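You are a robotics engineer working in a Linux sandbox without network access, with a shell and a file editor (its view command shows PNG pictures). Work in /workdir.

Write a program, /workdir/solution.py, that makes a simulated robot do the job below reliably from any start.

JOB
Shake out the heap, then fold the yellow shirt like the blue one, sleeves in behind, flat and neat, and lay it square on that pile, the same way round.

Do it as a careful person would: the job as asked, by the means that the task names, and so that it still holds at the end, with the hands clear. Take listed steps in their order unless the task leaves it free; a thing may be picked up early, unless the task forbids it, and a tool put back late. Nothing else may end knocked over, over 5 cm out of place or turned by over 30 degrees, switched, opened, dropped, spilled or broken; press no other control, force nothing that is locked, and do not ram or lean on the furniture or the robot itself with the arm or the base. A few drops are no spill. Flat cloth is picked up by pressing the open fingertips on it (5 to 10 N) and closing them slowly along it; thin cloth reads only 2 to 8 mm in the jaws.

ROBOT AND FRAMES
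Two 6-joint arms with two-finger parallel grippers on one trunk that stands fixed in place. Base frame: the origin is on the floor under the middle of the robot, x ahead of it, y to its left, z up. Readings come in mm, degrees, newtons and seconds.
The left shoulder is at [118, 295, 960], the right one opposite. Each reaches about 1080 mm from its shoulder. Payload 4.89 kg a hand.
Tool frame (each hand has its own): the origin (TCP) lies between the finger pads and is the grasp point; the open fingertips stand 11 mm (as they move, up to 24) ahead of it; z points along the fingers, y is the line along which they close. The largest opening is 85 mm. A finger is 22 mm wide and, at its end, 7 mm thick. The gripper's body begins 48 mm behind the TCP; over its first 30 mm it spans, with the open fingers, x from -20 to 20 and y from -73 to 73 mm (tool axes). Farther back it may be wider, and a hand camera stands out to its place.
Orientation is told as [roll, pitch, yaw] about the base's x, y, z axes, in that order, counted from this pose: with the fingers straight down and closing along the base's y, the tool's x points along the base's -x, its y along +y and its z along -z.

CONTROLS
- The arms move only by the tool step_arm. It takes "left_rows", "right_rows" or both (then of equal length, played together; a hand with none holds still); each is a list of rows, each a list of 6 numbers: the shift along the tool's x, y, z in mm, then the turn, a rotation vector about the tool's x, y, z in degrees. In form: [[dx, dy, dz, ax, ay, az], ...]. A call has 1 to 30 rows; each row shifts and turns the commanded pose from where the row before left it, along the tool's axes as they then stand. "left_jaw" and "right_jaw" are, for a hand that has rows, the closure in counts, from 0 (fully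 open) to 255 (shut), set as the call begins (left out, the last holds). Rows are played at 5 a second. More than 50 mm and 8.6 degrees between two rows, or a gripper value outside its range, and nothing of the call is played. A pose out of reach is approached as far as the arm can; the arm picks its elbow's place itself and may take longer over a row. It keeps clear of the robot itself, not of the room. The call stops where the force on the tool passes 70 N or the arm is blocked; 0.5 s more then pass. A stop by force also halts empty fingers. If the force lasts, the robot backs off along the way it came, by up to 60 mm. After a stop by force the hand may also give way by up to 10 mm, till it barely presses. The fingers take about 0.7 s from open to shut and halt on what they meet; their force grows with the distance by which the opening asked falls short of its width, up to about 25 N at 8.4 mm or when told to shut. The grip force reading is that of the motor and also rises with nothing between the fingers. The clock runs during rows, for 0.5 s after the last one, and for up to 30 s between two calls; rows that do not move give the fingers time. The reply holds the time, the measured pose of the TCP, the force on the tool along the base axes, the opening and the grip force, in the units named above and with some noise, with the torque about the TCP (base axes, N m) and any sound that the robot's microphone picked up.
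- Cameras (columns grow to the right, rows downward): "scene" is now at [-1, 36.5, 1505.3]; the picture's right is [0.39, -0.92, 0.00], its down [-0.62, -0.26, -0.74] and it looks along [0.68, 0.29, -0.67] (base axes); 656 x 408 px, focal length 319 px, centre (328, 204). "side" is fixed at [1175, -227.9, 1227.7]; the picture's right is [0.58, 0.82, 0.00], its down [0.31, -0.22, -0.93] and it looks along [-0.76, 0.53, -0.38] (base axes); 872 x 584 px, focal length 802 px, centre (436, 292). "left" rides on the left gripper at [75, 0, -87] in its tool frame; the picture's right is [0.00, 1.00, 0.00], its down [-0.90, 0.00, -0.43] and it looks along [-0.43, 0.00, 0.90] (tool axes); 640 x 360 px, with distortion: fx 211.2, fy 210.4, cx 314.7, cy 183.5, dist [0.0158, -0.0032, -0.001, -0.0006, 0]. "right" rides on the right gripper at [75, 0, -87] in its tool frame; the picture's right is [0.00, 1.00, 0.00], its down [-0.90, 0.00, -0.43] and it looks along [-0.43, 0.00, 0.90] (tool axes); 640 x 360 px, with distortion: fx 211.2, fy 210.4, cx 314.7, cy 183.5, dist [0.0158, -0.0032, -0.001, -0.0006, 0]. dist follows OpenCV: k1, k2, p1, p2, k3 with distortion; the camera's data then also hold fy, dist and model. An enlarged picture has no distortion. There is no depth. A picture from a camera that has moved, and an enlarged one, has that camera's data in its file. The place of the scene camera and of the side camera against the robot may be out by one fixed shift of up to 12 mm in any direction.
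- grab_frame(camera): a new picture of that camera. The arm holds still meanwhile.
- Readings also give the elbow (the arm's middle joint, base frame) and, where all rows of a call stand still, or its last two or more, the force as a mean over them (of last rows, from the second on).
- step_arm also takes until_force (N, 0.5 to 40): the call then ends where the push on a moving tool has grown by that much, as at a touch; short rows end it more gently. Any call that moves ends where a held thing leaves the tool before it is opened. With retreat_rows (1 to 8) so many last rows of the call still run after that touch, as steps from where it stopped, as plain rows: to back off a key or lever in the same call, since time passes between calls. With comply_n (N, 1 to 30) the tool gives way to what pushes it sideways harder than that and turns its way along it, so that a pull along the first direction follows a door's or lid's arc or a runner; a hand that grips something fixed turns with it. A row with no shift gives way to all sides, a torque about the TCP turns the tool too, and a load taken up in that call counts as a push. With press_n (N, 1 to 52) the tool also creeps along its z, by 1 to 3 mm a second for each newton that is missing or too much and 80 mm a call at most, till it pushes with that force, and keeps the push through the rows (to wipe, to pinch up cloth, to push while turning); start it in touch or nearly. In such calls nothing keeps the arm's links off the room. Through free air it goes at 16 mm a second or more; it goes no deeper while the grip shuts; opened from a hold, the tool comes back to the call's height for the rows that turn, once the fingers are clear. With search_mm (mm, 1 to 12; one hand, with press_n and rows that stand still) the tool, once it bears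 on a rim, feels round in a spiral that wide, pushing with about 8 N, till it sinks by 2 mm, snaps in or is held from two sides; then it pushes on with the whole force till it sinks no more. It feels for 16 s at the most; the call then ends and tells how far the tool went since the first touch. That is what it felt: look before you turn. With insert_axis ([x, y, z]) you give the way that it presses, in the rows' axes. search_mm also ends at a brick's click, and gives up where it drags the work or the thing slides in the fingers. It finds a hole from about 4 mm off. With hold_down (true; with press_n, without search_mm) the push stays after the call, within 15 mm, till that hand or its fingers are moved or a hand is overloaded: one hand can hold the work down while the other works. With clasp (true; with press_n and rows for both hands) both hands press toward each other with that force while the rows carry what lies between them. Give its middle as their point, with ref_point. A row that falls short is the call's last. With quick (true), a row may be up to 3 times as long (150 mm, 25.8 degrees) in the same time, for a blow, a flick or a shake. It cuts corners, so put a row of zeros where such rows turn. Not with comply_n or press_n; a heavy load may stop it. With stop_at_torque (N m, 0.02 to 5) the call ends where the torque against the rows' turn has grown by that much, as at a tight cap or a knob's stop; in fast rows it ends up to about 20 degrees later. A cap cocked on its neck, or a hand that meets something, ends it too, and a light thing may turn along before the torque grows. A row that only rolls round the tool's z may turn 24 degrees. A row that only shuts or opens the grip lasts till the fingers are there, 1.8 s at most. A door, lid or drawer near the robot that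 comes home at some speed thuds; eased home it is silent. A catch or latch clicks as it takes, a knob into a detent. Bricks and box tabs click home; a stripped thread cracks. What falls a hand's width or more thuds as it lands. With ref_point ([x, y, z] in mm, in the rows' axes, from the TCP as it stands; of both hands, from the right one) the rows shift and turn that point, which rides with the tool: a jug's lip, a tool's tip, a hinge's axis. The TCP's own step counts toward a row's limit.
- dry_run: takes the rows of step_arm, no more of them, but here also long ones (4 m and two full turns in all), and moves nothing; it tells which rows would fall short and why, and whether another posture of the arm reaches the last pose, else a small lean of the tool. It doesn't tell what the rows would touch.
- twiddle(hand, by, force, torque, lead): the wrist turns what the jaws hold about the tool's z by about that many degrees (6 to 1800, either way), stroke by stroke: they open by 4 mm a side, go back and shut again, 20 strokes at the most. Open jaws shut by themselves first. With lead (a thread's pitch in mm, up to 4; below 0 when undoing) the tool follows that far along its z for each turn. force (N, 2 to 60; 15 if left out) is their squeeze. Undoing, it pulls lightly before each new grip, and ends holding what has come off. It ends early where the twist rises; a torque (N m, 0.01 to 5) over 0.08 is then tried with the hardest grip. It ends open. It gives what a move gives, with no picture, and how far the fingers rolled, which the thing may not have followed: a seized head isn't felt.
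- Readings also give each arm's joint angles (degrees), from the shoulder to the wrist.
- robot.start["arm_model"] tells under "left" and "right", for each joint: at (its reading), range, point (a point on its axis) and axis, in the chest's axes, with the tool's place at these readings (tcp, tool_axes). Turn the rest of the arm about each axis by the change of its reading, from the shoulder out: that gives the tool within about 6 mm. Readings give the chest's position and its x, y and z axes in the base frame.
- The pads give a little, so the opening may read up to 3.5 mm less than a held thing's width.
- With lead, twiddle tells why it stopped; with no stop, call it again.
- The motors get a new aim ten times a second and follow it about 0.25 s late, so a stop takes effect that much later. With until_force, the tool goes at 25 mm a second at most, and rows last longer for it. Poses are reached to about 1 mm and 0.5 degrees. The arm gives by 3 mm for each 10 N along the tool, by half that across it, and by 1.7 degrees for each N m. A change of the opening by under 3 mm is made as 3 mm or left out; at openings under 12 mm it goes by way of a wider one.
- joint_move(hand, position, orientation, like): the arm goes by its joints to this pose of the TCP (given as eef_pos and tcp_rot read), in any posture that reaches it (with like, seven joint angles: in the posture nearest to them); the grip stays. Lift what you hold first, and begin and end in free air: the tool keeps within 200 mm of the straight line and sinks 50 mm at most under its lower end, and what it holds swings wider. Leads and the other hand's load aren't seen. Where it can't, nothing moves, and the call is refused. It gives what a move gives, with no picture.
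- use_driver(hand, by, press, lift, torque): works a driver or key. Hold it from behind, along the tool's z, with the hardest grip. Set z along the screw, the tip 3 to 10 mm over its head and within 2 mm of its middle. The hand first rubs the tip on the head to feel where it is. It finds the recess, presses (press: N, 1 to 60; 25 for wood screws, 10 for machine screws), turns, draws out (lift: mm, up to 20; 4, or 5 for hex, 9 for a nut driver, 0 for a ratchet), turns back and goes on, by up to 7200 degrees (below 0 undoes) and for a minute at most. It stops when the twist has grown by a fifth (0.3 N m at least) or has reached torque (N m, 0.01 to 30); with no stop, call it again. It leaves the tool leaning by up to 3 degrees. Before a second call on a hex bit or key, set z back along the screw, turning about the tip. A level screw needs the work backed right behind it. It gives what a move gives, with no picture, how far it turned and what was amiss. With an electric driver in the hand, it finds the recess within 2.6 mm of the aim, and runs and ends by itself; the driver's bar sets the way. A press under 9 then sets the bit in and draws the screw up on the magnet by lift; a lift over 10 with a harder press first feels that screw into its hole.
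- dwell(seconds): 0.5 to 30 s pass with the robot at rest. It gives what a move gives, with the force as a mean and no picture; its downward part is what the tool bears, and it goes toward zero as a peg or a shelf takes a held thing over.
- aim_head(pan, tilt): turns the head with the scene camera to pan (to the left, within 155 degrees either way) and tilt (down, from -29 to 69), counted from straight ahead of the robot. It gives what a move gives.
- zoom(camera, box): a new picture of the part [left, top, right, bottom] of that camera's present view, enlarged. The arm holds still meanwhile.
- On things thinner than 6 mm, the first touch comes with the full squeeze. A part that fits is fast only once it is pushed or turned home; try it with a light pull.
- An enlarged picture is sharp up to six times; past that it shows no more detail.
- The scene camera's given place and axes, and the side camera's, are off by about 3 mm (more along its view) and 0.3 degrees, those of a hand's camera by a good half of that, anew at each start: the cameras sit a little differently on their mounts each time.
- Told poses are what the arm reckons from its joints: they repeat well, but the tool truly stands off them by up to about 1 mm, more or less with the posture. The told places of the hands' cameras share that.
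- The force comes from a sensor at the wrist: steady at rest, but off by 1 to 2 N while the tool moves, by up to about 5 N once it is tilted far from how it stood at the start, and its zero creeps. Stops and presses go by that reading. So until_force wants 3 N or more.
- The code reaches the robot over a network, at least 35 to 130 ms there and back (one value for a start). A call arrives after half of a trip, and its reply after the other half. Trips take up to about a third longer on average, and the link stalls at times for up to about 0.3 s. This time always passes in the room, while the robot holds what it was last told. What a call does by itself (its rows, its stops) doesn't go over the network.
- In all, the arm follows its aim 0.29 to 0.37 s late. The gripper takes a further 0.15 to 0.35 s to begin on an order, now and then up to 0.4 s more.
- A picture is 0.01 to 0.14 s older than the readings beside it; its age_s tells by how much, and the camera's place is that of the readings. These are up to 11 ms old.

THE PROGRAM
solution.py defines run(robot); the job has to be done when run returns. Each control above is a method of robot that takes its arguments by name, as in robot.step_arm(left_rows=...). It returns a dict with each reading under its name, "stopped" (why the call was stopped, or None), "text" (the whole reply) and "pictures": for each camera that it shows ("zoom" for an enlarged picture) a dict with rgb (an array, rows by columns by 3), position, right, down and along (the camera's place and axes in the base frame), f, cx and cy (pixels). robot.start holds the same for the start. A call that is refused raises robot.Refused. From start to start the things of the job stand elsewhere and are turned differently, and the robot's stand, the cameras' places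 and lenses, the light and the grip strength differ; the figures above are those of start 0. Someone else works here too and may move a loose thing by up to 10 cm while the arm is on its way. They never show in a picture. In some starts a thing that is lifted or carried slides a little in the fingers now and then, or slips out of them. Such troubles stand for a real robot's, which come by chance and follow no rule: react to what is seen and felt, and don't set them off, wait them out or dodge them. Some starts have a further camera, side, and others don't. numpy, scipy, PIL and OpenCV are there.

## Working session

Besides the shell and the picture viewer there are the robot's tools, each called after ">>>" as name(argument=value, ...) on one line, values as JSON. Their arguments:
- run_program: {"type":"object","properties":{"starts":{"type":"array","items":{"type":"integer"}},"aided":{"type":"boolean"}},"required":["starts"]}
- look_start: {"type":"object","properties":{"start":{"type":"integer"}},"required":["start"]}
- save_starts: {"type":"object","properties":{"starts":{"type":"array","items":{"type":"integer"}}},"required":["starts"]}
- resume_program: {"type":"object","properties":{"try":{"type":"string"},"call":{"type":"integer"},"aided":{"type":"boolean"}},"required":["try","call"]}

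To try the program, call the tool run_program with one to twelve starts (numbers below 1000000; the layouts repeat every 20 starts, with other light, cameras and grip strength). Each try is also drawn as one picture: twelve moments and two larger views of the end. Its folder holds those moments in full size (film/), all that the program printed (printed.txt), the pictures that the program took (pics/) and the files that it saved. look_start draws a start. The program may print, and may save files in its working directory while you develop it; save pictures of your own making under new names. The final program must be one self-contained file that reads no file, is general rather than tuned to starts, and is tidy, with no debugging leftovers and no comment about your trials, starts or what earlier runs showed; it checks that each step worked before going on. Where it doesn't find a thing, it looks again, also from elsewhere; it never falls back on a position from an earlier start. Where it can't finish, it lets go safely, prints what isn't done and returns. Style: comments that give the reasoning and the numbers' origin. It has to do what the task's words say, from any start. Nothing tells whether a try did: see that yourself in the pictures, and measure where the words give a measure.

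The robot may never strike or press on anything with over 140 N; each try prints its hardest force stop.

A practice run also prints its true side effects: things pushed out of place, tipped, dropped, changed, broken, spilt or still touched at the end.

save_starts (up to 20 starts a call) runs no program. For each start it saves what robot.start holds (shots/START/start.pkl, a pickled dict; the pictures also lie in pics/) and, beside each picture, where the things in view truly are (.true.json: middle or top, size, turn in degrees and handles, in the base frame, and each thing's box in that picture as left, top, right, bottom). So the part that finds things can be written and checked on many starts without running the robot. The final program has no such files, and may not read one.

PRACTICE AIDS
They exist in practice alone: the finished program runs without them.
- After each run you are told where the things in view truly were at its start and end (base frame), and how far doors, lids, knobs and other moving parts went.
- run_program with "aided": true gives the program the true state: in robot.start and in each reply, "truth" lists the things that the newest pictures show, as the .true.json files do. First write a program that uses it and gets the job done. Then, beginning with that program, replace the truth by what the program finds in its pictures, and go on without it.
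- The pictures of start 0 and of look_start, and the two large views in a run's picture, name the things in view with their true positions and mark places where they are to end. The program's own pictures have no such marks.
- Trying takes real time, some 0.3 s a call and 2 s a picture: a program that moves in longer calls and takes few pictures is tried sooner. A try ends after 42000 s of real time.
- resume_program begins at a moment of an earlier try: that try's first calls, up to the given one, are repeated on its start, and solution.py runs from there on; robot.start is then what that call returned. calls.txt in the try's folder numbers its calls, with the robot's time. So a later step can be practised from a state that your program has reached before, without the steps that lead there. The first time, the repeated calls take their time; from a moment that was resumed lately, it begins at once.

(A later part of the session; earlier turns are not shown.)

```bash
cd /workdir && cat src/d_fold.py
```

```text
    # ---- pinching and letting go

    @staticmethod
    def on_cloth(stop, surface, opening):
        """The stop at the height at which its lowest edge just meets `surface`. The tips
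        swing back on an arc, by 13 mm when wide open."""
        lean, tilt = np.abs(np.radians(stop[4:]))
        back = 13 * (opening / WIDE) ** 2.7
        return raised(stop, surface - stop[2] + 11 * np.sin(lean) - back * np.cos(lean)
                      + (opening / 2 + 7) * np.sin(tilt))

    def pinch(self, stops, opening, layers):
        """Press the open fingertips on the cloth at the first stop and shut them along it,
        with the wrists so that the other stops can follow. A pressed layer is 1.3 mm thick."""
        rig = self.rig
        ways = (rig.plan(by_hand(stops), touching=[0], empty=True)
                or rig.plan(by_hand(stops[:1]), touching=[0], empty=True))
        if not ways:
            raise Setback("the shirt lies out of reach")

        def above(height, hands):
            return {hand: self.on_cloth(ways[hand][0], ways[hand][0][2] + 1.3 * layers + height,
                                        opening) for hand in hands}

        hands = list(ways)
        self.go(above(22, hands), dict.fromkeys(hands, opening))
        for force in (7, 10):
            rig.move(by_hand([above(-2, hands)]), 60, pressing=True)
            rig.play({hand: np.array([rig.aim[hand]] * 2) for hand in hands},
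                     dict.fromkeys(hands, 0), press_n=force)
            hands = [hand for hand in hands if not rig.holds(hand)]
            if not hands:
                return
            opening += 14
            rig.move(by_hand([above(22, hands)]), 60)
            rig.grip(dict.fromkeys(hands, opening), 2)
        raise Setback("the cloth could not be pinched")

    def let_go(self, opening, slide, hands=HANDS):
        """Open a little, slide off the cloth low down, which strokes its edge flat, and rise."""
        rig = self.rig
        rig.grip(dict.fromkeys(hands, opening), 2)
        ways = {hand: [rig.aim[hand] + pose(slide + 4 * UP),
                       rig.aim[hand] + pose(1.2 * slide + 60 * UP)] for hand in hands}
        rig.move(ways if rig.clear(rig.tracks(ways, 150)) else rig.plan(ways), 150)

    @staticmethod
    def pair(middle, facing, span, trail=0.0, slope=0.0):
        """Both hands on a line that lies across `facing`, closing across that line. The tips
        are swung toward `facing` by `trail` degrees, and the left hand is higher by `slope`."""
        across, rise, _ = span / 2 * level(slope)
        half = across * level(facing + 90) + rise * UP
        return {hand: pose(middle + SIDE[hand] * half, facing + 90, slope, -trail)
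                for hand in HANDS}

    def look_at(self, point, height=450):
        heading = nearest(self.hem.heading, 0, 90) if abs(self.hem.heading) > 45 else 0
        cloth = Cloth(self.look_down("left", point, heading, height), point)
        self.rig.close_up([point + vec(x, y, 0) for x in (-200, 200) for y in (-220, 220)])  # DEV
        return cloth

    def beside_pile(self, x, half_width, gap):
        """The place on the table at this x that is farthest to the right while a line
        along x through it stays clear of the pile."""
        line = np.linspace(-1, 1, 15)[:, None] * vec(half_width, 0, 0)
        place = vec(x, 500, self.rig.table)
        while place[1] > 20 and self.rig.pile.distance(place + line).min() > gap:
            place[1] -= 5
        return place

    # ---- laying it out face up

    def find_hem(self, cloth):
        """Set the frame on the hem's corners."""
        right, left = cloth.end_corners(self.hem.heading + 180)
        width = norm(left - right)
        log("hem", left, right, width)
        if not 190 < width < 330:
            raise Setback("the hem did not come to lie straight")
        self.hem = Frame(at_height((left + right) / 2, self.rig.table),
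                         nearest(heading_of(left - right) - 90, 0))
        return width

    def hang_by_hem(self):
        """Returns the hands' distance, and whether the shirt's front faces the robot."""
        rig = self.rig
        self.width = self.find_hem(self.look_at(self.hem.at(60, 0, 2), 430))
        hem, span, show = self.hem, self.width - 36, vec(700, 220, rig.table + 540)
        facing = nearest(hem.heading, -45, 180)
        self.pinch([self.pair(hem.at(V('hem_in', 11)), facing, span),
                    self.pair(show, 0, span, 45),
                    self.pair(show - vec(100, 0, 400), 80 * (facing > -45), span)], V("hem_opening", 34), 2)
        self.carry([self.pair(hem.at(11, 0, 40), facing, span),
                    self.pair(hem.at(90, 0, 260), facing, span),
                    self.pair((hem.at(90, 0, 380) + show) / 2 - vec(50, 0, 0), .6 * facing, span),
                    self.pair(show, 0, span)], 420, smooth=4, rest=2)
        left, right = rig.aim["left"][:3], rig.aim["right"][:3]
        view = rig.close_up([left + vec(0, 150, 0), right - vec(0, 150, 540)])
        mask, plain = hanging_sheet(view, left, right)
        drop = 3 * np.flatnonzero(mask.any(1)).max(initial=0)
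        # The print on the chest is about 4000 mm2; the back is plain.
        printed = 9 * np.sum(opened(mask & ~plain, 3)[:, 40:100])
        log("hang", drop, printed)
        if not 1.3 < drop / self.width < 2.1:
            raise Setback("the shirt did not hang straight from its hem")
        return span, printed > 900

    def lay_crosswise(self, span):
        """Put the hem down a quarter turn round, where the hands can change corners."""
        self.hem = hem = Frame(self.beside_pile(max(self.edge + 135, 600), 130, 66), 88)
        self.carry([self.pair(hem.at(150, 20, 520), 45, span),
                    self.pair(hem.at(250, 0, 430), 70, span, 15),
                    self.pair(hem.at(250, 0, 270), 80, span, 15),
                    self.pair(hem.at(50, 0, 45), hem.heading, span),
                    self.pair(hem.at(12, 0, 12), hem.heading, span)], 380, smooth=3)
        self.let_go(36, -10 * level(hem.heading))

    def lay_face_up(self, slant):
        """Hang the shirt by its hem and draw it out toward the robot, back first. It hangs
        askew by `slant` degrees, so that the right sleeve falls clear of its shoulder."""
        rig = self.rig
        span, face_down = self.hang_by_hem()
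        if face_down:
            self.lay_crosswise(span)
            span, still_wrong = self.hang_by_hem()
            if still_wrong:
                raise Setback("the shirt could not be turned face up")
        # A pinch that goes down as it was taken opens by itself. One that has been turned
        # over stays curled unless the fingers trail.
        last = 42 * face_down
        hem = Frame(vec(max(self.edge + 15, 510), 330, rig.table), -4)
        track = hem.moved(10, 0, -slant)
        for run in range(V("run", 500), 300, -20):
            stops = [self.pair(track.at(share * run, 0, z), hem.heading - turn * slant, span,
                               trail, slope * slant)
                     for share, z, turn, slope, trail in (
                         (.9, 510, 1, 1, 55), (1, 430, 1, 1, 55), (.72, 240, .5, .85, 40),
                         (.27, 55, 0, .3, max(last, 20)), (0, 10, 0, 0, last))]
            if rig.plan(self.matched(stops)):
                break
        self.carry(stops[:1], 330, smooth=4)
        self.carry(stops[1:], 300, down=True, smooth=3)
        self.let_go(30, -V('hem_sweep', 30) * level(hem.heading))
        self.hem = hem

    def find_fold_line(self):
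        """Where the line of the first fold meets the hem and the shoulder; None if that
        shoulder is hidden by its sleeve."""
        cloth = self.look_at(self.hem.at(220, 40, 3), 470)
        self.find_hem(cloth)
        corner = cloth.end_corners(self.hem.heading + 180)[0]
        hem = self.hem.moved(0, self.hem.local(corner)[1] - self.width / 2)
        neck, misfit = cloth.neck(hem, self.width)
        top = np.interp(self.half, *Cloth.NECKLINE.T[::-1])
        beyond = cloth.ends(neck, self.half + vec(-20, 0, 20))[1] - top
        log("neck", hem.local(neck.origin), neck.heading - hem.heading, misfit, beyond, cloth.area)
        if misfit > 3.5 or abs(beyond - (7, 0, -8)).max() > 10:
            return None
        low = V("hem_t", self.half - 2)
        return hem.at(cloth.ends(hem, [low])[0, 0], low), neck.at(top, self.half)

    # ---- folding
    # Cloth hangs straight down from a hand and then lies flat. So to leave a fold where it
    # belongs, the hand goes up and down at 45 degrees; on an arc it would roll the fold on.

    def tauten(self, middle, facing, span, trail):
        """Part the hands till the cloth between them pulls; returns their distance. 1.5 N
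        keep the sag of a shirt that weighs under 1 N to 20 mm."""
        def pull():
            forces = [vec(*self.rig.reading[hand + "_ft_force"]) for hand in HANDS]
            return (forces[1] - forces[0]) @ level(facing + 90) / 2

        slack = pull()
        for more in (12, 20, 28, 36, 44, 52):
            self.carry([self.pair(middle, facing, span + more, trail)], 60, rest=2)
            log("pull", more, pull() - slack)
            if pull() - slack > 1.3:
                return span + more
        raise Setback("the fingers did not get hem and shoulder")

    def fold_first_side(self, bottom, top):
        """Hung from the fold's line, the side and its sleeve fall in behind the back. Drawn
        out toward the robot, the shirt then lies face down with them on top."""
        rig = self.rig
        line = Frame((bottom + top) / 2, heading_of(top - bottom) - 90)
        span = norm(top - bottom) - 29
        x = max(self.edge + 35, 535)
        corner = self.beside_pile(x + 110, 110, 66) - vec(110, 0, 0)
        end = Frame(corner + vec(0, 14 + span / 2, 0), 0)
        # The lower sleeve touches down 90 mm toward the hem, so that it lies at its own slope.
        hang = end.at(300, 80, 535)
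        self.pinch([self.pair(line.origin, line.heading, span), self.pair(hang, 0, span, 30)], 30, 2)
        self.carry([self.pair(line.at(0, 0, 40), line.heading, span),
                    self.pair(line.at(-60, 0, 300), .9 * line.heading, span + 2),
                    self.pair(line.at(-60, -40, 490), line.heading / 2, span + 2, 15),
                    self.pair(hang, 0, span - 8, 30)], 330, smooth=4, rest=2)
        span = self.tauten(hang, 0, span, 30)
        rig.close_up([hang + vec(0, 250, 20), hang - vec(0, 250, 500)])
        for run in range(V("side_run", 490), 380, -15):
            stops = [self.pair(end.at(*place), 0, span, trail) for place, trail in (
                ((run - 30, 90, 515), 60), ((run, 90, 455), 60), ((275, 0, 230), 45),
                ((65, 0, 40), 44), ((0, 0, 13), 44))]
            if rig.plan(self.matched(stops)):
                break
        self.carry(stops, 300, down=True, smooth=2)
        self.let_go(24, vec(-32, 0, 0))
        self.length = span + 25
        self.hem = Frame(corner + vec(self.half - 10, 0, 0), 90)

    def fold_second_side(self):
        """The sleeve draws its side over. It is taken a little beyond its middle, so that
        the cuff trails and comes to lie on top, within the width."""
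        cloth = self.look_at(self.hem.at(self.length / 2, 130, 5), 500)
        stations = np.linspace(.14, .84, 15) * self.length
        fold = squared(self.hem, stations, cloth.sides(self.hem, stations)[0])
        fold = fold.moved(np.median(cloth.ends(fold, range(60, 160, 20))[0]),
                          2 * self.half + V("second", 0))
        along, right = fold.local(cloth.points)
        sleeve = right.max()
        reach = min(V("reach", 154), sleeve - 35)
        if not .5 < sleeve / self.length < 1.05:
            raise Setback("the first side did not fold as it should")
        seam = cloth.ends(fold, [reach])[1, 0]
        log("second", fold.origin, fold.heading, cloth.sides(fold, [18])[1, 0], sleeve, seam)
        flap = np.clip(cloth.sides(fold, [18])[1, 0] - 7, 26, 70)
        line, depth = seam - 32 + V("line", 8), V("depth", 1.0) * reach
        stops = [{"left": pose(fold.at(*left), fold.heading),
                  "right": pose(fold.at(17, corner, z), fold.heading, 0, -trail)}
                 for left, corner, z, trail in (
                     ((seam - 32, reach, 0), cloth.sides(fold, [18])[1, 0] - 7, 0, 0),
                     ((line, .72 * reach, .3 * reach), .65 * flap, .6 * flap, 0),
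                     ((line, 0, depth), .2 * flap, flap + 2, 15),
                     ((line, -.53 * depth, .55 * depth), -.55 * flap, .7 * flap + 3, 30),
                     ((line, -depth, 26), -.9 * flap, 14, 40))]
        self.pinch(stops, 30, 2)
        self.carry(stops[1:], 200, down=True, smooth=2)
        self.let_go(24, 14 * level(fold.heading + 90))
        self.hem = fold.moved(0, -self.half)

    def measure_strip(self, length, height):
        """Square the frame to the edge of the first fold, which is the straight one.
        Returns the cloth and its width."""
        cloth = self.look_at(self.hem.at(length / 2, 0, height), 420)
        first, last = np.median(cloth.ends(self.hem, range(-40, 41, 20)), axis=1)
        hem, stations = self.hem.moved(first), np.linspace(.1, .84, 17) * (last - first)
        hem = squared(hem, stations, cloth.sides(hem, stations)[0])
        left, right = cloth.sides(hem, stations)
        width = np.percentile(right, 35)
        self.hem = hem.moved(np.median(cloth.ends(hem, range(40, 141, 20))[0]), width / 2)
        log("strip", self.hem.origin, hem.heading, width, last - first, left.astype(int),
            right.astype(int))
        return cloth, width

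    def tuck_in(self):
        """Turn in whatever still sticks out on the second side, be it a cuff or the side
        itself. Returns the cloth as it then lies, and its width."""
        for attempt in range(V("tucks", 3)):
            cloth, width = self.measure_strip(self.length, 8)
            fold = self.hem.moved(0, width / 2)
            along, right = fold.local(cloth.points)
            out = right.max()
            log("out", out, along[right.argmax()])
            if out < V("out", 16) or attempt == V("tucks", 3) - 1:
                break
            place = np.clip(np.median(along[right > out - 6]), 16, self.length - 30)
            # A flap of under 30 mm would spring back, so a shorter one is taken deeper.
            flap = max(out - 8, 28)
            stops = [{"left": pose(fold.at(place, x, z), fold.heading, 0, -trail)}
                     for x, z, trail in ((out - 10, 0, 0), (.6 * out - 8, .6 * flap + 4, 0),
                                         (0, flap + 10, 15), (-.6 * flap, .6 * flap + 16, 30),
                                         (out - 8 - 2 * flap, 20, 35))]
            self.pinch(stops, 30, 2)
            self.carry(stops[1:], 200, down=True, smooth=2)
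            self.let_go(24, 12 * level(fold.heading + 90), ["left"])
        return cloth, width

    def shoulders(self, cloth, hem, width):
        """The frame between the strip's shoulders, where the hands are to hold it."""
        top = np.median(cloth.ends(hem, range(-40, 41, 20))[1])
        stations = top - np.linspace(40, 110, 8)
        edge = squared(hem, stations, cloth.sides(hem, stations)[0])
        edge = Frame(edge.at(top - 40), (edge.heading + hem.heading) / 2)
        width = min(width, cloth.sides(edge, [-10])[1, 0])
        return edge.moved(cloth.ends(edge, [20, width - 20])[1].mean(), width / 2), width

    def fold_in_half(self, cloth, width):
        """Take the hem to the shoulders. First the strip is drawn toward the pile, which
        brings the shoulders into the right arm's reach. Returns the frame between the
        shoulders and the width there."""
        rig, hem = self.rig, self.hem
        length = hem.local(self.shoulders(cloth, hem, width)[0].origin)[0]
        left, right = cloth.sides(hem, [22])[:, 0]
        span, facing, inset = min(right - left - 44, 150), hem.heading - 180, V("half_in", 19)
        places = (left + right) / 2 + vec(-span, span) / 2
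        near, far = (hem.at(along + inset, place)
                     for along, place in zip(cloth.ends(hem, places)[0], places))
        askew, drawn = nearest(heading_of(far - near) - 90, facing), hem.moved(-115)
        # The round of the fold takes up 20 mm more than a sharp one would.
        half = length / 2 - 12 - inset
        stops = [self.pair((near + far) / 2, askew, span),
                 self.pair((near + far) / 2 + 45 * UP, askew, span),
                 self.pair(hem.at(-65, 0, 115), askew, span, -20),
                 self.pair(drawn.at(length / 2 - 5, 0, half), facing, span)]
        self.pinch(stops + [self.pair(drawn.at(length - 30, 0, 26), facing, span)], 32, 3)
        self.carry(stops[1:], 180, smooth=2)
        top, width = self.shoulders(Cloth(rig.picture("right"), drawn.at(length, 0, 8)), drawn, width)
        log("top", drawn.local(top.origin), length, top.heading - hem.heading, width)
        if norm(top.origin - drawn.at(length)) > 60:
            top = drawn.moved(length)
        end = top.moved(-inset - V("short", 6))
        facing = 2 * (top.heading - 180) - (askew + top.heading - hem.heading)
        self.carry([self.pair(end.at(-back, 0, z), facing, span, trail) for back, z, trail in (
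            (half - 30, half - 2, 15), (35, 55, 20), (0, 24, V("half_trail", 20)))],
            180, down=True, smooth=2)
        self.let_go(30, V("half_sweep", 28) * level(top.heading))
        self.hem = top.moved(-length / 2)

    def lift_packet(self):
        """Pinched through shoulders and hem, the packet hangs as a shut pouch that keeps the
        sleeves in. Returns the frame between the hands, their distance and its length."""
        rig = self.rig
        opening, inset, tilt = V("last", (36, 20, 4))
        for attempt in range(3):
            cloth, width = self.measure_strip(self.length / 2, 14)
            top, width = self.shoulders(cloth, self.hem, width)
            length = self.hem.local(top.origin)[0]
            grasp, span, facing = top.moved(-inset), np.clip(width - 48, 126, 150), top.heading - 180
            stops = [self.pair(grasp.origin, facing, span, tilt),
                     self.pair(grasp.at(-12, 0, 45), facing, span),
                     self.pair(grasp.at(-85, 0, 100), facing, span)]
            self.pinch(stops + [self.pair(rig.pile.middle + 90 * UP, rig.pile.heading, span)],
                       opening, 6 - tilt / 2)
            self.carry(stops[1:], 180, smooth=2)
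            behind = plane(grasp.at(0, 0, 6), level(top.heading), level(top.heading - 90),
                           np.arange(-22, 10, 2.), np.arange(0, span / 2 + 20, 2.))
            left_lying = [yellow(rig.picture(hand).colours(behind + shift * level(top.heading + 90))
                                 ).mean() for hand, shift in zip(HANDS, (0, span / 2 + 20))]
            log("left lying", left_lying, length, width)
            if max(left_lying) < .5:
                return grasp, span, length - inset, inset
            self.carry([stops[1], self.pair(grasp.at(4, 0, 22), facing, span)], 150, smooth=2)
            self.let_go(opening, 20 * level(top.heading))
            opening, inset = opening + 8, inset + 5
        raise Setback("the folded shirt could not be taken up whole")

    def lay_on_pile(self):
        """Draw the packet out over the pile from the fold to the collar, which turns it
        face up."""
        rig = self.rig
        self.find_pile(rig.pile.middle)
        grasp, span, held, inset = self.lift_packet()
        pile, facing = Frame(rig.pile.middle, rig.pile.heading), grasp.heading - 180
        near = -(held + inset + 12) / 2 + V("near", -8)
        high = grasp.at(-held, 0, held + 105)
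        self.carry([self.pair(grasp.at(40 - held, 0, held), facing, span),
                    self.pair(high, facing + 20, span),
                    self.pair((high + pile.at(near, 0, held + 55)) / 2,
                              (facing + pile.heading) / 2 + 10, span),
                    self.pair(pile.at(near - 5, 0, held + 45), pile.heading, span)],
                   220, smooth=4, rest=1)
        view = rig.close_up([pile.at(near, 170, 280), pile.at(near, -170, -80)])
        mask, _ = hanging_sheet(view, rig.aim["left"][:3], rig.aim["right"][:3])
        log("pouch", held, (3 * (len(mask) - np.argmax(mask[::-1], axis=0)) * mask.any(0))[30:111:5])
        self.carry([self.pair(pile.at(near + along, 0, z), pile.heading, span, trail)
                    for along, z, trail in ((0, held - 4, 0), (.42 * held, .72 * held, -15),
                                            (held - 22, 48, -30), (held - 6, V("last_z", 22), -30))],
                   150, down=True, smooth=2)
        rig.close_up([pile.at(150, 150, 100), pile.at(-150, -150, -20), pile.at(-150, 150, -20)])
        self.let_go(V("last_open", 36), V("sweep", 45) * level(pile.heading))
        self.hem = pile

    def inspect(self):
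        rig = self.rig
        top = rig.pile.middle + 8 * UP
        cloth = Cloth(self.look_down("right", top, 20, 340), top)
        along, right = self.hem.local(cloth.points)
        log("final", [along.min(), along.max(), right.min(), right.max()], cloth.area,
            cloth.ends(self.hem, range(-60, 61, 30)).round(),
            cloth.sides(self.hem, range(-60, 61, 30)).round())
        self.go({})
        rig.close_up([top + vec(x, y, 0) for x in (-150, 150) for y in (-150, 150)])

    def fold_and_stack(self):
        # A fold's round edge takes up 5 mm of the cloth on either side.
        self.half = self.rig.pile.width / 2 + V("half", -3)
        for slant in (V("slant", 14), 20):
            self.lay_face_up(slant)
            line = self.find_fold_line()
            if line:
                break
        else:
            raise Setback("the shoulder did not come to lie clear")
        self.fold_first_side(*line)
        self.finish()

    def finish(self):
        self.fold_second_side()
        self.fold_in_half(*self.tuck_in())
        self.lay_on_pile()
        self.inspect()


def run(robot):
    job = Job(robot)
    job.survey()
    span = job.take_cuffs(0)
    job.shake_out(span)
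    job.lay_by_cuffs(span)
    job.fold_and_stack()
```

```bash
cd /workdir && cat src/b_see.py
```

```text
# ---------------------------------------------------------------- seeing

class View:
    """A picture with its camera."""

    def __init__(self, picture):
        self.data = picture
        self.rgb = np.ascontiguousarray(picture["rgb"])
        self.eye = vec(*picture["position"])

    def pixels(self, points):
        data, rays = self.data, points - self.eye
        depth = np.maximum(rays @ vec(*data["along"]), 1e-3)
        x, y = rays @ vec(*data["right"]) / depth, rays @ vec(*data["down"]) / depth
        if data.get("dist") is not None:
            k1, k2, p1, p2, k3 = data["dist"]
            x, y = np.clip(x, -2, 2), np.clip(y, -2, 2)  # the model holds in the picture only
            r2 = x * x + y * y
            gain = 1 + r2 * (k1 + r2 * (k2 + r2 * k3))
            x, y = (x * gain + 2 * p1 * x * y + p2 * (r2 + 2 * x * x),
                    y * gain + 2 * p2 * x * y + p1 * (r2 + 2 * y * y))
        return np.stack([data["f"] * x + data["cx"],
                         data.get("fy", data["f"]) * y + data["cy"]], axis=-1)

    def colours(self, grid):
        """The picture as it falls on a grid of points: RGB from 0 to 1, black outside it."""
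        where = np.clip(self.pixels(grid), -9, 9999).astype(np.float32)
        smooth = cv2.GaussianBlur(self.rgb.astype(np.float32) / 255, (0, 0), 0.7)
        return cv2.remap(smooth, where[..., 0], where[..., 1], cv2.INTER_LINEAR)


def coloured(rgb, hues, saturation):
    hue, strength, value = cv2.split(cv2.cvtColor(rgb, cv2.COLOR_RGB2HSV))
    return ((hue - hues[0]) % 360 < hues[1] - hues[0]) & (strength > saturation) & (value > 0.07)


def yellow(rgb):
    """The shirt's hue is 36 to 46 degrees, up to 60 where overexposed; wood lies under 33."""
    return coloured(rgb, (33, 62), 0.47)


def blue(rgb):
    return coloured(rgb, (195, 250), 0.22)


def red(rgb):
    return coloured(rgb, (-15, 20), 0.5)


def disc(diameter):
    size = int(diameter) | 1
    return cv2.getStructuringElement(cv2.MORPH_ELLIPSE, (size, size))


def opened(mask, diameter):
    return cv2.morphologyEx(mask.astype(np.uint8), cv2.MORPH_OPEN, disc(diameter)) > 0


def largest(mask):
    """The largest patch of a mask with its holes filled."""
    labels, count = ndimage.label(mask)
    if not count:
        return mask
    return ndimage.binary_fill_holes(labels == 1 + np.argmax(np.bincount(labels.ravel())[1:]))


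def plane(origin, down, right, rows, columns):
    """A grid of points: origin + row * down + column * right."""
    return origin + rows[:, None, None] * down + columns[None, :, None] * right


def hanging_ends(view, top):
    """The lower ends of the cloth that hangs from `top`, as seen on the upright plane
    through it: for each the middle of its last 30 mm, and its width."""
    step, band = 3.0, 10
    grid = plane(top, -UP, level(heading_of(top - view.eye) - 90),
                 np.arange(0, 840, step), np.arange(-240, 240, step))
    labels, _ = ndimage.label(opened(yellow(view.colours(grid)), 3))
    mask = (labels > 0) & (np.bincount(labels.ravel())[labels] * step ** 2 > 1500)
    bottom = np.where(mask.any(0), len(mask) - 1 - np.argmax(mask[::-1], axis=0), -1)
    bottom[[0, -1]] = -1
    unused, ends = bottom.copy(), []
    while unused.max() > 30 and len(ends) < 4:
        first = last = int(np.argmax(unused))
        row = bottom[first]
        while row - band <= bottom[first - 1] <= row:
            first -= 1
        while row - band <= bottom[last + 1] <= row:
            last += 1
        unused[max(first - 3, 0):last + 4] = -1
        if max(bottom[first - 1], bottom[last + 1]) < row and last - first >= 3:
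            window = np.s_[row - band:row + 1, first:last + 1]
            ends.append((grid[window][mask[window]].mean(0), (last - first + 1) * step))
    return ends


def crossing(first_view, first_point, second_view, second_point):
    """Where the second view's ray passes closest to the first's, and how far apart they are."""
    one, two = first_point - first_view.eye, second_point - second_view.eye
    s, t = np.linalg.lstsq(np.c_[one, -two], second_view.eye - first_view.eye, rcond=None)[0]
    point = second_view.eye + t * two
    return point, norm(first_view.eye + s * one - point)


def lowest_end(head_view, hand_view, top):
    """The lowest hanging end that both cameras agree on, and its width for the hand."""
    found = []
    for (seen, _), (felt, width) in itertools.product(hanging_ends(head_view, top),
                                                      hanging_ends(hand_view, top)):
        point, gap = crossing(head_view, seen, hand_view, felt)
        if gap < 35 and norm((point - top)[:2]) < 170:
            scale = norm(point - hand_view.eye) / norm(felt - hand_view.eye)
            found.append((point[2] + gap, point, width * scale))
    return min(found, key=lambda end: end[0])[1:] if found else (None, None)


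def floor_plan(middle, reach, step, heading=0.0):
    """A level square grid round `middle`; rows run along `heading`, columns to its left."""
    steps = np.arange(-reach, reach + step / 2, step)
    return plane(middle, level(heading), level(heading + 90), steps, steps)


def workspace(z, step=5.0):
    """A grid over all that the arms can reach ahead of the robot."""
    return plane(vec(0, 0, z), level(0), level(90),
                 np.arange(250, 1100, step), np.arange(-450, 800, step))


def height_of_laundry(first_view, second_view):
    """The height at which the yellow and blue patches of two views fall on each other."""
    def overlap(z):
        one, two = (view.colours(workspace(z, 10)) for view in (first_view, second_view))
        return sum(np.sum(colour(one) & colour(two)) / (1 + np.sum(colour(two)))
                   for colour in (yellow, blue))
    best = max(range(500, 950, 10), key=overlap)
    return best if overlap(best) > 0.5 else None


def bare_top(view, z, known):
    """The grid and mask of the bare table top: all that is tinted like the surroundings of
    the point `known`. Shade changes the log tint by under 0.05; the floor's is 0.35 off."""
    grid = workspace(z)
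    rgb = view.colours(grid)
    tint = np.log(rgb[..., 1:] + .01) - np.log(rgb[..., :1] + .01)
    seen = (rgb.sum(2) > .2) & ~yellow(rgb) & ~blue(rgb)
    sample = seen & (np.linalg.norm(grid - at_height(known, z), axis=2) < 170)
    if not sample.any():
        return grid, sample
    alike = np.linalg.norm(tint - np.median(tint[sample], axis=0), axis=2) < .17
    return grid, largest(opened(alike & seen, 3)) & alike


class Pile:
    """The pile's top: its middle, the heading to its collar, its length and its width."""

    def __init__(self, middle, heading, length, width):
        self.middle, self.heading, self.length, self.width = middle, heading, length, width

    @classmethod
    def seen_in(cls, view, near):
        """The pile in a view from above, or None if no whole oblong of blue is there.
        Its top is domed, with the outline 20 mm lower."""
        grid = floor_plan(near - 20 * UP, 260, 2)
        points = grid[largest(opened(blue(view.colours(grid)), 9))]
        if len(points) < 3000:
            return None
        (x, y), sides, angle = cv2.minAreaRect(points[:, :2].astype(np.float32))
        if len(points) * 4 < .88 * sides[0] * sides[1]:
            return None
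        ways = [cls(vec(x, y, near[2]), nearest(angle + 90 * quarter, 0),
                    sides[quarter % 2], sides[1 - quarter % 2]) for quarter in range(4)]
        return max(ways, key=lambda pile: pile.seams(view))

    def seams(self, view):
        """How much fine line work shows where the collar would be."""
        grid = plane(self.middle, level(self.heading), level(self.heading + 90),
                     np.arange(.12 * self.length, .43 * self.length),
                     np.arange(-.3 * self.width, .3 * self.width))
        light = np.log(view.colours(grid).sum(2) + .03)
        return np.std(cv2.GaussianBlur(light, (0, 0), 2) - cv2.GaussianBlur(light, (0, 0), 6))

    def distance(self, points):
        """The level distance to it; the shirts below may stand out by 12 mm."""
        offsets = points - self.middle
        return np.hypot(*(np.maximum(abs(offsets @ level(self.heading + angle)) - size / 2 - 12, 0)
                          for angle, size in ((0, self.length), (90, self.width))))


class Cloth:
    """The yellow shirt as it lies round `near`, seen from above."""

    STEP = 2.0

    # Half of a crew neck and its shoulder in mm: along the shirt, and out from its middle.
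    NECKLINE = np.array([(0, -10), (0, 10), (4, 30), (11, 40), (19, 50), (12, 62), (6, 75),
                         (0, 88), (-6, 100)])

    def __init__(self, view, near):
        self.grid = floor_plan(near, 440, self.STEP)
        self.rgb = view.colours(self.grid)
        self.mask = largest(opened(yellow(self.rgb), 3))
        self.points = self.grid[self.mask]
        self.area = len(self.points) * self.STEP ** 2

    def depth(self, mask):
        return self.STEP * cv2.distanceTransform(mask.astype(np.uint8), cv2.DIST_L2, 5)

    def trunk(self):
        """The points of what is over 100 mm wide, which leaves out the sleeves. The 24 mm
        more put back the corners."""
        return self.grid[self.mask & (self.depth(self.depth(self.mask) < 50) < 74)]

    def end_corners(self, heading):
        """The left and right corners of the trunk's end that points toward `heading`."""
        points = self.trunk()
        if not len(points):
            raise Setback("the shirt's body was not in sight")
        along = points @ level(heading)
        points = points[along > along.max() - 90]
        return [points[np.argsort(points @ level(heading + angle))[-3:]].mean(0)
                for angle in (45, -45)]

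    @staticmethod
    def limits(keys, values, stations):
        picks = [values[abs(keys - station) < 3] for station in stations]
        if not all(len(pick) for pick in picks):
            raise Setback("the shirt does not lie as it was put down")
        return np.array([(pick.min(), pick.max()) for pick in picks]).T

    def sides(self, frame, stations):
        """How far to the right the left edge and the right edge lie, at these places along."""
        return self.limits(*frame.local(self.points), stations)

    def ends(self, frame, stations):
        """How far along the cloth begins and ends, at these places to the right."""
        return self.limits(*frame.local(self.points)[::-1], stations)

    def neck(self, hem, width):
        """The frame in which NECKLINE best fits the outline of the right shoulder, and the
        mean misfit from the collar's tip on. A body is about 1.33 times as long as its hem is wide."""
        off_outline = np.minimum(self.depth(self.mask) + self.depth(~self.mask) - self.STEP, 14)
        shifts = np.array(list(itertools.product(np.arange(-26, 27, 2.), repeat=2)))
        motif = self.grid[largest(opened(self.mask & red(self.rgb), 3))]
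        if len(motif) > 100:  # the print is centred, so it shows which way the body runs
            hem = Frame(hem.origin, heading_of(motif.mean(0) - hem.origin))
        origins = hem.at(1.33 * width + shifts[:, :1], shifts[:, 1:])
        fits = []
        for turn in range(-16, 17, 4):
            line = Frame(vec(0, 0, 0), hem.heading + turn).at(*self.NECKLINE.T[..., None])
            cells = (origins[:, None] + line - self.grid[0, 0])[..., :2] / self.STEP
            misfit = ndimage.map_coordinates(off_outline, cells.T, order=1, cval=14)
            cost = misfit.mean(0) + np.sum((shifts / (25, 16)) ** 2, axis=1) + (turn / 14) ** 2
            best = np.argmin(cost)
            fits.append((cost[best], Frame(origins[best], hem.heading + turn),
                         misfit[4:, best].mean()))
        return min(fits, key=lambda fit: fit[0])[1:]


def squared(frame, stations, rights):
    """The frame moved sideways and turned onto the line through most of these places."""
    first, second = np.triu_indices(len(stations), 3)
    slope = np.median((rights[second] - rights[first]) / (stations[second] - stations[first]))
    return frame.moved(0, np.median(rights - slope * stations), -np.degrees(np.arctan(slope)))


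def hanging_sheet(view, left, right):
    """The cloth that hangs between two points, seen on their upright plane in steps of
    3 mm: its outline's mask, and the mask of its yellow."""
    grid = plane((left + right) / 2, -UP, level(heading_of(right - left)),
                 np.arange(0, 600, 3.), np.arange(-210, 210, 3.))
    cloth = yellow(view.colours(grid))
    return largest(opened(cloth, 3)), cloth


def hem_hangs_free(view, left_cuff, right_cuff):
    """Held by its cuffs, the shirt drapes over its armpits. A free body ends in a level
    hem about a third of the span wide, and nearly as far down."""
    mask, _ = hanging_sheet(view, left_cuff, right_cuff)
    depth = 3 * (len(mask) - np.argmax(mask[::-1], axis=0) - np.median(np.argmax(mask, axis=0)))
    depth, span = depth * mask.any(0), norm(left_cuff - right_cuff)
    return depth.max() > .27 * span and .32 < 3 * np.sum(depth > depth.max() - 45) / span < .45
```

```bash
cd /workdir && cat src/c_job.py; cat src/vars.py; cat src/dev.py; cat mk.sh
```

```text
# ---------------------------------------------------------------- the job

HANG = vec(700, 80, 1590)  # as high as both arms reach, in full view of the head
# Heading and lean of a hand that holds the cloth up there, and of one that takes its end.
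HOLD = {"left": (-25, 75), "right": (40, 85)}
TAKE = {"left": (-22, 72), "right": (55, 72)}


def both(value):
    return {hand: value for hand in HANDS}


def by_hand(stops):
    """From a list of stops, each with a pose for every hand, to a way for every hand."""
    return {hand: [stop[hand] for stop in stops] for hand in stops[0]}


def raised(start, height):
    return start + pose(height * UP)


class Job:
    def __init__(self, robot):
        self.rig = Rig(robot)
        self.edge = 480.0  # the x of the table's near edge; until it is seen, where hands wait
        self.hem = None  # the frame of the shirt as it lies

    # ---- looking round

    def aside(self, hand):
        """Out of the cameras' way, but over the table in case cloth clings to the hand."""
        return pose((max(self.edge + 20, 470), {"left": 720, "right": -230}[hand], 1080),
                    {"left": 0, "right": 30}[hand])

    def go(self, goals, jaws=None):
        """Send empty hands to these poses by way of free air; a hand with none steps aside."""
        rig, ways = self.rig, {}
        for hand in HANDS:
            start, goal = rig.aim[hand], goals.get(hand, self.aside(hand))
            ways[hand] = [raised(end, max(rig.table + 110 - end[2], 0)) for end in (start, goal)]
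            ways[hand].append(goal)
        if not rig.travel(ways, jaws):
            raise Setback("a hand was stopped on its way")

    def look_down(self, hand, target, heading, height=540):
        """A picture from above, with `target` 16 degrees over the picture's middle, clear
        of the fingers. Where the arm can't get right above, it looks from nearer by."""
        for back in range(0, 700, 30):
            eye = pose(target + height * UP - back * level(heading), heading,
                       np.degrees(np.arctan2(back, height)) + 16 - 25.5)
            stand = eye + pose(axes_of(eye) @ vec(-75, 0, 87 + TIPS))
            if Postures(hand, stand[None]).easy[0]:
                self.go({hand: stand}, {hand: WIDE})
                return self.rig.picture(hand)
        raise Setback("a thing lies out of the arms' reach")

    def feel_height(self, hand, point):
        """Lower the shut fingertips from `point` till they touch."""
        rig = self.rig
        start = rig.settle({hand: pose(point, heading_of(point - shoulder(hand)))}, True)[0]
        if not start:
            raise Setback("a thing lies out of the arms' reach")
        self.go(start, {hand: 0})
        rig.play(rig.tracks({hand: [raised(start[hand], -140)]}, 25), until_force=3)
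        if not rig.reading["stopped"]:
            raise Setback("nothing was felt under the hand")
        touch = rig.measured(hand)
        return touch[2] - 11 * abs(np.sin(np.radians(touch[4])))

    def overview(self, colour, z):
        """The middle of the largest patch of a colour, as the head sees it at height z.
        The robot's own blue caps are off the table."""
        self.go({})
        for pan in (18, -15, 45):
            if pan != 18:
                self.rig.turn_head(pan, 38)
            grid = workspace(z)
            mask = opened(colour(self.rig.picture("scene").colours(grid)), 5)
            labels, _ = ndimage.label(mask)
            rim = np.concatenate([labels[0], labels[-1], labels[:, 0], labels[:, -1]])
            points = grid[largest(mask & ~np.isin(labels, rim) if colour is blue else mask)]
            if pan != 18:
                self.rig.turn_head(18, 38)
            if len(points) > 300:
                return points.mean(0)
        raise Setback(f"the {colour.__name__} shirt was not found")

    def survey(self):
        """Find the table's height and near edge, and the pile."""
        rig = self.rig
        self.go({})
        rig.turn_head(18, 38)
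        for y in (260, 0, 520):
            self.go({"left": pose((570, y, 1170), 0, 0)})
            view = rig.picture("left")
            height = height_of_laundry(rig.overview, view)
            if height:
                break
        else:
            raise Setback("the shirts were not found")
        heap, pile = self.overview(yellow, height), self.overview(blue, height)
        grid, bare = bare_top(view, height - 40, heap)
        spots = grid[ndimage.binary_erosion(bare, disc(29)) & (grid[..., 1] > 100)]
        if not len(spots):
            raise Setback("no bare place was found on the table")
        spot = spots[np.argmin(np.linalg.norm(spots - vec(550, 600, height), axis=1))]
        rig.table = self.feel_height("left", at_height(spot, height + 10))
        grid, bare = bare_top(view, rig.table, heap)
        self.edge = float(np.median(grid[np.argmax(bare, axis=0), 0, 0][bare.any(0)]))
        self.find_pile(pile)
        pile, rig.pile = rig.pile.middle, None
        self.find_pile(at_height(pile, self.feel_height("right", pile + 35 * UP)))

    def find_pile(self, near):
        for heading, height in ((20, 340), (50, 480), (-10, 480)):
            pile = Pile.seen_in(self.look_down("right", near, heading, height), near)
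            if pile:
                self.rig.pile = pile
                return
            near = self.overview(blue, near[2])
        raise Setback("the pile could not be made out")

    # ---- from the heap to both cuffs
    # Whatever it hangs from, a long-sleeved shirt's lowest point is a cuff or a corner of
    # the hem; from either of those, the lowest is a cuff.

    @staticmethod
    def lookout(hand, z):
        return ahead(pose(at_height(HANG, z), *TAKE[hand]), -140)

    @staticmethod
    def holding(hand, point):
        return ahead(pose(point, *HOLD[hand]), TIPS)

    def lift_heap(self, attempt):
        """Take the heap well inside its outline, each time elsewhere, and hang it up.
        Returns the hand that has it."""
        rig = self.rig
        near = self.overview(yellow, rig.table + 25)
        hand = "left" if near[1] > -20 else "right"
        cloth = Cloth(self.look_down(hand, near, -20 * SIDE[hand], 380), near)
        if cloth.area < 5000:
            return None
        depth = cloth.depth(cloth.mask & (rig.pile.distance(cloth.grid) > 0))
        inside = cloth.grid[depth >= min(depth.max() * .8, 35)]
        wanted = inside.mean(0) + min(attempt, 1) * 50 * level(100 * attempt)
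        spot = inside[np.argmin(np.linalg.norm(inside - wanted, axis=1))]
        for hand in V("pickers", ("right", "left")):
            grasp = rig.settle({hand: pose(at_height(spot, rig.table + 22),
                                           heading_of(spot - shoulder(hand)))}, True)[0]
            way = grasp and rig.plan({hand: [raised(ahead(grasp[hand], -60), 20), grasp[hand]]})
            if way:
                break
        else:
            raise Setback("the shirt lies out of reach")
        self.go({hand: way[hand][0]}, {hand: 42})
        rig.move(way, 120)
        rig.grip({hand: 0})
        if not rig.holds(hand):
            return None
        free = OTHER[hand]
        stand = self.lookout(free, 1200)
        lifted = rig.plan({hand: [pose(at_height(.8 * spot + .2 * HANG, rig.table + 330),
                                       rig.aim[hand][3], 30)]})[hand]
        rig.move({hand: lifted + [self.holding(hand, HANG)],
                  free: [.7 * rig.aim[free] + .3 * stand, stand]}, 500, {free: WIDE}, smooth=5)
        return hand

    def take_lowest(self, holder):
        """The free hand takes the lowest end. Returns the hands' distance."""
        rig, hand = self.rig, OTHER[holder]
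        for attempt in range(5):
            head = rig.close_up([HANG + vec(0, y, z) for y in (-170, 170) for z in (-150, -850)])
            ends = hanging_ends(head, HANG)
            if not ends or not rig.holds(holder):
                return None
            end, width = lowest_end(head, rig.picture(hand), HANG)
            if end is None or end[2] > ends[0][0][2] + 110:
                rig.move({hand: [self.lookout(hand, max(ends[0][0][2], rig.table + 150))]}, 500)
                continue
            end[2] = max(end[2] + 10, rig.table + 135)
            if width > 58:  # two ends side by side: take one of them
                end += 38 * level(TAKE[hand][0] + 90 + 180 * attempt)
            grasp = ahead(pose(end, *TAKE[hand]), TIPS + 4)
            rig.move(rig.plan({hand: [ahead(grasp, -80), grasp]}))
            rig.grip({hand: 0}, 6)
            if rig.holds(*HANDS):
                return norm((rig.aim[hand] - rig.aim[holder])[:3])
            rig.move({hand: [ahead(rig.aim[hand], -75), self.lookout(hand, end[2])]},
                     jaws={hand: WIDE}, rest=3)
        return None

    def hand_over(self, holder, distance):
        """Let the cloth down onto the other hand, which then hangs it up."""
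        rig, hand = self.rig, OTHER[holder]
        gap, side = min(.8 * distance, 300), SIDE[holder]
        top = self.holding(hand, vec(700, 200, 1330))
        low = pose(top[:3] + gap * vec(0, .9 * side, -.3), -50 * side, 45)
        rising, sinking = (rig.aim[hand] + top) / 2, (rig.aim[holder] + low) / 2
        sinking[:3] = rising[:3] + gap * vec(0, .75 * side, .6)
        rig.move(rig.plan({hand: [rising, top], holder: [sinking, low]}), 450)
        rig.grip({holder: WIDE}, 3)
        away, stand = ahead(rig.aim[holder], -90), self.lookout(holder, rig.table + 160)
        rig.move({hand: [raised(top, 40), self.holding(hand, at_height(HANG, 1400)),
                         self.holding(hand, HANG)],
                  holder: [away, .6 * away + .4 * stand, stand]}, 520, smooth=7)

    def take_cuffs(self, attempt):
        """Returns the span from cuff to cuff. No other two points lie over 640 mm apart."""
        holder = self.lift_heap(attempt)
        for _ in range(4):
            span = holder and self.take_lowest(holder)
            if not span:
                break
            if span > 640:
                return span
            self.hand_over(holder, span)
            holder = OTHER[holder]
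        raise Setback("the cuffs were not caught")

    # ---- shaking out

    @staticmethod
    def cuff_stop(middle, span, slope=0, lean=45):
        """The hands `span` apart, the left one higher by `slope` degrees."""
        half = span / 2 * vec(0, *level(slope)[:2])
        return {"left": pose(middle + half, -35, lean), "right": pose(middle - half, 50, lean)}

    def matched(self, stops):
        """The hands' ways through the stops, with each camera on the side where it is now."""
        return {hand: np.array(way) if abs(nearest(way[0][3] - self.rig.aim[hand][3], 0)) < 90
                else half_turned(np.array(way)) for hand, way in by_hand(stops).items()}

    def carry(self, stops, speed, down=False, **options):
        """Move what the hands hold through the stops, and make sure they still have it.
        Where it is put `down`, the last stop keeps its tilt if it can."""
        ways = self.matched(stops)
        ways = down and self.rig.plan(ways, [len(stops) - 1]) or self.rig.plan(ways)
        arrived = self.rig.move(ways, speed, **options)
        if not self.rig.holds(*stops[0]):
            raise Setback("the shirt slipped out of the fingers")
        if not arrived:
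            raise Setback("a hand was stopped on its way")

    def snap(self, middle, span, sways):
        """Let the shirt sag and snap it taut, once for each sway along x."""
        rig, stops = self.rig, []
        for sway in sways:
            stops += [self.cuff_stop(middle + vec(share * sway, 0, z), span - slack)
                      for share, z, slack in ((0, 0, 110), (-.8, -50, 220), (-.8, -50, 220),
                                              (0, 25, 0), (.8, 25, 0))]
        stops += [self.cuff_stop(middle, span)] * 2
        rig.play({hand: np.array(way) for hand, way in by_hand(stops).items()}, quick=True)
        if not rig.holds(*HANDS):
            raise Setback("the shirt slipped out of the fingers")

    def shake_out(self, span):
        """Spread the sleeves and shake till the body hangs free. It may have come to
        ride on the line of the sleeves; then tipping that line the other way throws it off."""
        rig, middle = self.rig, vec(690, 200, 1230)
        upright = 90 * np.sign(rig.aim["left"][2] - rig.aim["right"][2])
        start, end, stops = dict(rig.aim), self.cuff_stop(middle, span), []
        for share in (.25, .5, .75):
            centre = (1 - share) * (start["left"] + start["right"])[:3] / 2 + share * middle
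            stops.append(self.cuff_stop(centre, .96 * span, (1 - share) * upright))
            for hand in HANDS:
                stops[-1][hand][3:] = ((1 - share) * start[hand] + share * end[hand])[3:]
        self.carry(stops + [end], 400)
        for attempt in range(5):
            if attempt and attempt % 2 == V("tip_parity", 0):
                self.carry([self.cuff_stop(middle - vec(0, 120, 0) * share, .97 * span,
                                           -.8 * share * upright, 45 + 30 * share)
                            for share in (.33, .67, 1, .67, .33, 0)], 450, smooth=2)
                upright = -upright
            self.snap(middle, span, (70, -70, 70, 70) if attempt else (40, -40))
            view = rig.close_up([middle + vec(0, y, z) for y in (-300, 300) for z in (20, -420)])
            if hem_hangs_free(view, rig.aim["left"][:3], rig.aim["right"][:3]):
                return
        raise Setback("the body stayed wound round the sleeves")

    def lay_by_cuffs(self, span):
        """Touch the hem down and draw the body out from it, away from the robot."""
        rig = self.rig
        spot = vec(max(self.edge + 30, 520), max(rig.pile.middle[1] + 410, 280), rig.table)
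        self.carry([self.cuff_stop(spot + vec(x, 0, z), span - slack, lean=lean)
                    for x, z, slack, lean in ((10, 440, 20, 45), (10, 340, 20, 45),
                                              (290, 130, 30, 30), (380, 80, 190, 0))],
                   330, smooth=3)
        rig.grip(both(WIDE), 3)
        # A cuff may cling to a finger: flick it off, then rise straight.
        rig.play({hand: np.array([rig.aim[hand] + pose((0, SIDE[hand] * y, z)) for y, z in
                                  ((-25, 45), (35, 10), (-25, 60), (35, 25), (0, 110))])
                  for hand in HANDS}, quick=True)
        self.hem = Frame(spot + vec(100, 0, 0), 0)


VARS={0:dict(finish='collar'),1:dict(finish='collar',hem_t=74),2:dict(finish='fold'),3:dict(finish='fold',hem_t=74,last_opening=30),
 5:dict(finish='collar',pickers=('left',)),8:dict(finish='collar',hem_t=74,last_opening=30,sweep=45),9:dict(finish='fold',slant=26,hem_opening=26,hem_in=9),
 11:dict(finish='collar',last_opening=30,hem_opening=26,hem_in=9),12:dict(finish='collar',slant=26,hem_t=74),14:dict(finish='fold',hem_t=74,slant=26,last_opening=50),16:dict(finish='collar',last_opening=50,short=45),18:dict(finish='fold')}


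# ======== development wrapper
import time as _time, traceback as _tb
_LOG=[None]; VAR={}
def V(name,default): return VAR.get(name,default)
_IDS=[[570.7,508.7],[408.1,513.0],[431.3,482.0],[531.2,491.8],[452.1,460.7],[507.4,605.1],[472.0,554.7],[468.5,470.1],[482.3,550.5],[541.1,569.7],[441.1,586.7],[550.7,102.5],[528.4,499.0],[484.7,578.4],[409.3,501.1],[449.3,632.1],[420.5,474.0],[505.9,550.2],[388.9,545.3],[406.3,433.1]]
def _r(x):
    if isinstance(x,np.ndarray): return np.round(x,1).tolist()
    if isinstance(x,(float,np.floating)): return round(float(x),2)
    if isinstance(x,(list,tuple)): return [_r(y) for y in x]
    if isinstance(x,dict): return {k:_r(y) for k,y in x.items()}
    return x
def log(*a):
    if _LOG[0] is None: _LOG[0]=open('log.txt','a')
    print(*[_r(x) for x in a],file=_LOG[0],flush=True)
class _Late(BaseException): pass
class _Spy:
    def __init__(s,r): s._r=r; s.start=r.start; s.Refused=r.Refused; s.n=0; s.t0=_time.time(); s.shirt=None; s.pile=None
    def __getattr__(s,name):
        f=getattr(s._r,name)
        def call(**k):
            if LIMIT<_time.time()-T0 and _time.time()-s.t0>LIMIT-600: raise _Late()
            r=f(**k); s.n+=1
            o={a:b for a,b in k.items() if not a.endswith('rows') and a!='box'}
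            hs=[h for h in HANDS if h+'_rows' in k and h+'_eef_pos' in r]
            who='>'.join(x.name for x in _tb.extract_stack() if x.filename.endswith('solution.py') and x.name not in('run','call','play','move','travel','picture','close_up'))
            log(f"#{s.n} {who} {name[:4]} {len(k[hs[0]+'_rows']) if hs else ''} {o} t={r.get('clock')} real={_time.time()-s.t0:.0f}",*[f"| {h[0]} {[round(x) for x in r[h+'_eef_pos']]} {[round(x) for x in r[h+'_tcp_rot']]} F{r[h+'_ft_force']} w{r[h+'_gripper_width']}" for h in hs], ('STOP '+r['stopped'][:110]) if r.get('stopped') else '')
            extra=[l for l in r.get('text','').split('\n') if (l.split(':')[0] not in r or 'short' in l or 'sound' in l or 'heard' in l) and l!=r.get('stopped') and 'allow a turn' not in l]
            if extra and hs: log('    TEXT',' / '.join(extra)[:300])
            for t in r.get('truth') or []:
                if t['name']=='yellow shirt' and r.get('pictures'): s.shirt=t; log('    truth',{a:t[a] for a in t if a not in('name','box')})
                if t['name']=='folded blue shirt' and r.get('pictures'): s.pile=t
            return r
        return call
_run=run
def run(robot):
    d=np.linalg.norm(np.array(_IDS)-robot.start['left_eef_pos'][:2],axis=1); VAR.clear()
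    if d.min()<3: VAR.update(globals().get('VARS',{}).get(int(d.argmin()),{}))
    log('VAR',VAR)
    try: _run(_Spy(robot))
    except _Late: print('cut by wall limit')
    except Exception: log(_tb.format_exc()); print(_tb.format_exc()[-120:])
#!/bin/bash
# usage: mk.sh LIMIT_SECONDS files...
L=$1; shift
( cat "$@" /workdir/src/dev.py; echo "T0=$(date +%s); LIMIT=$L" ) > /workdir/solution.py
```

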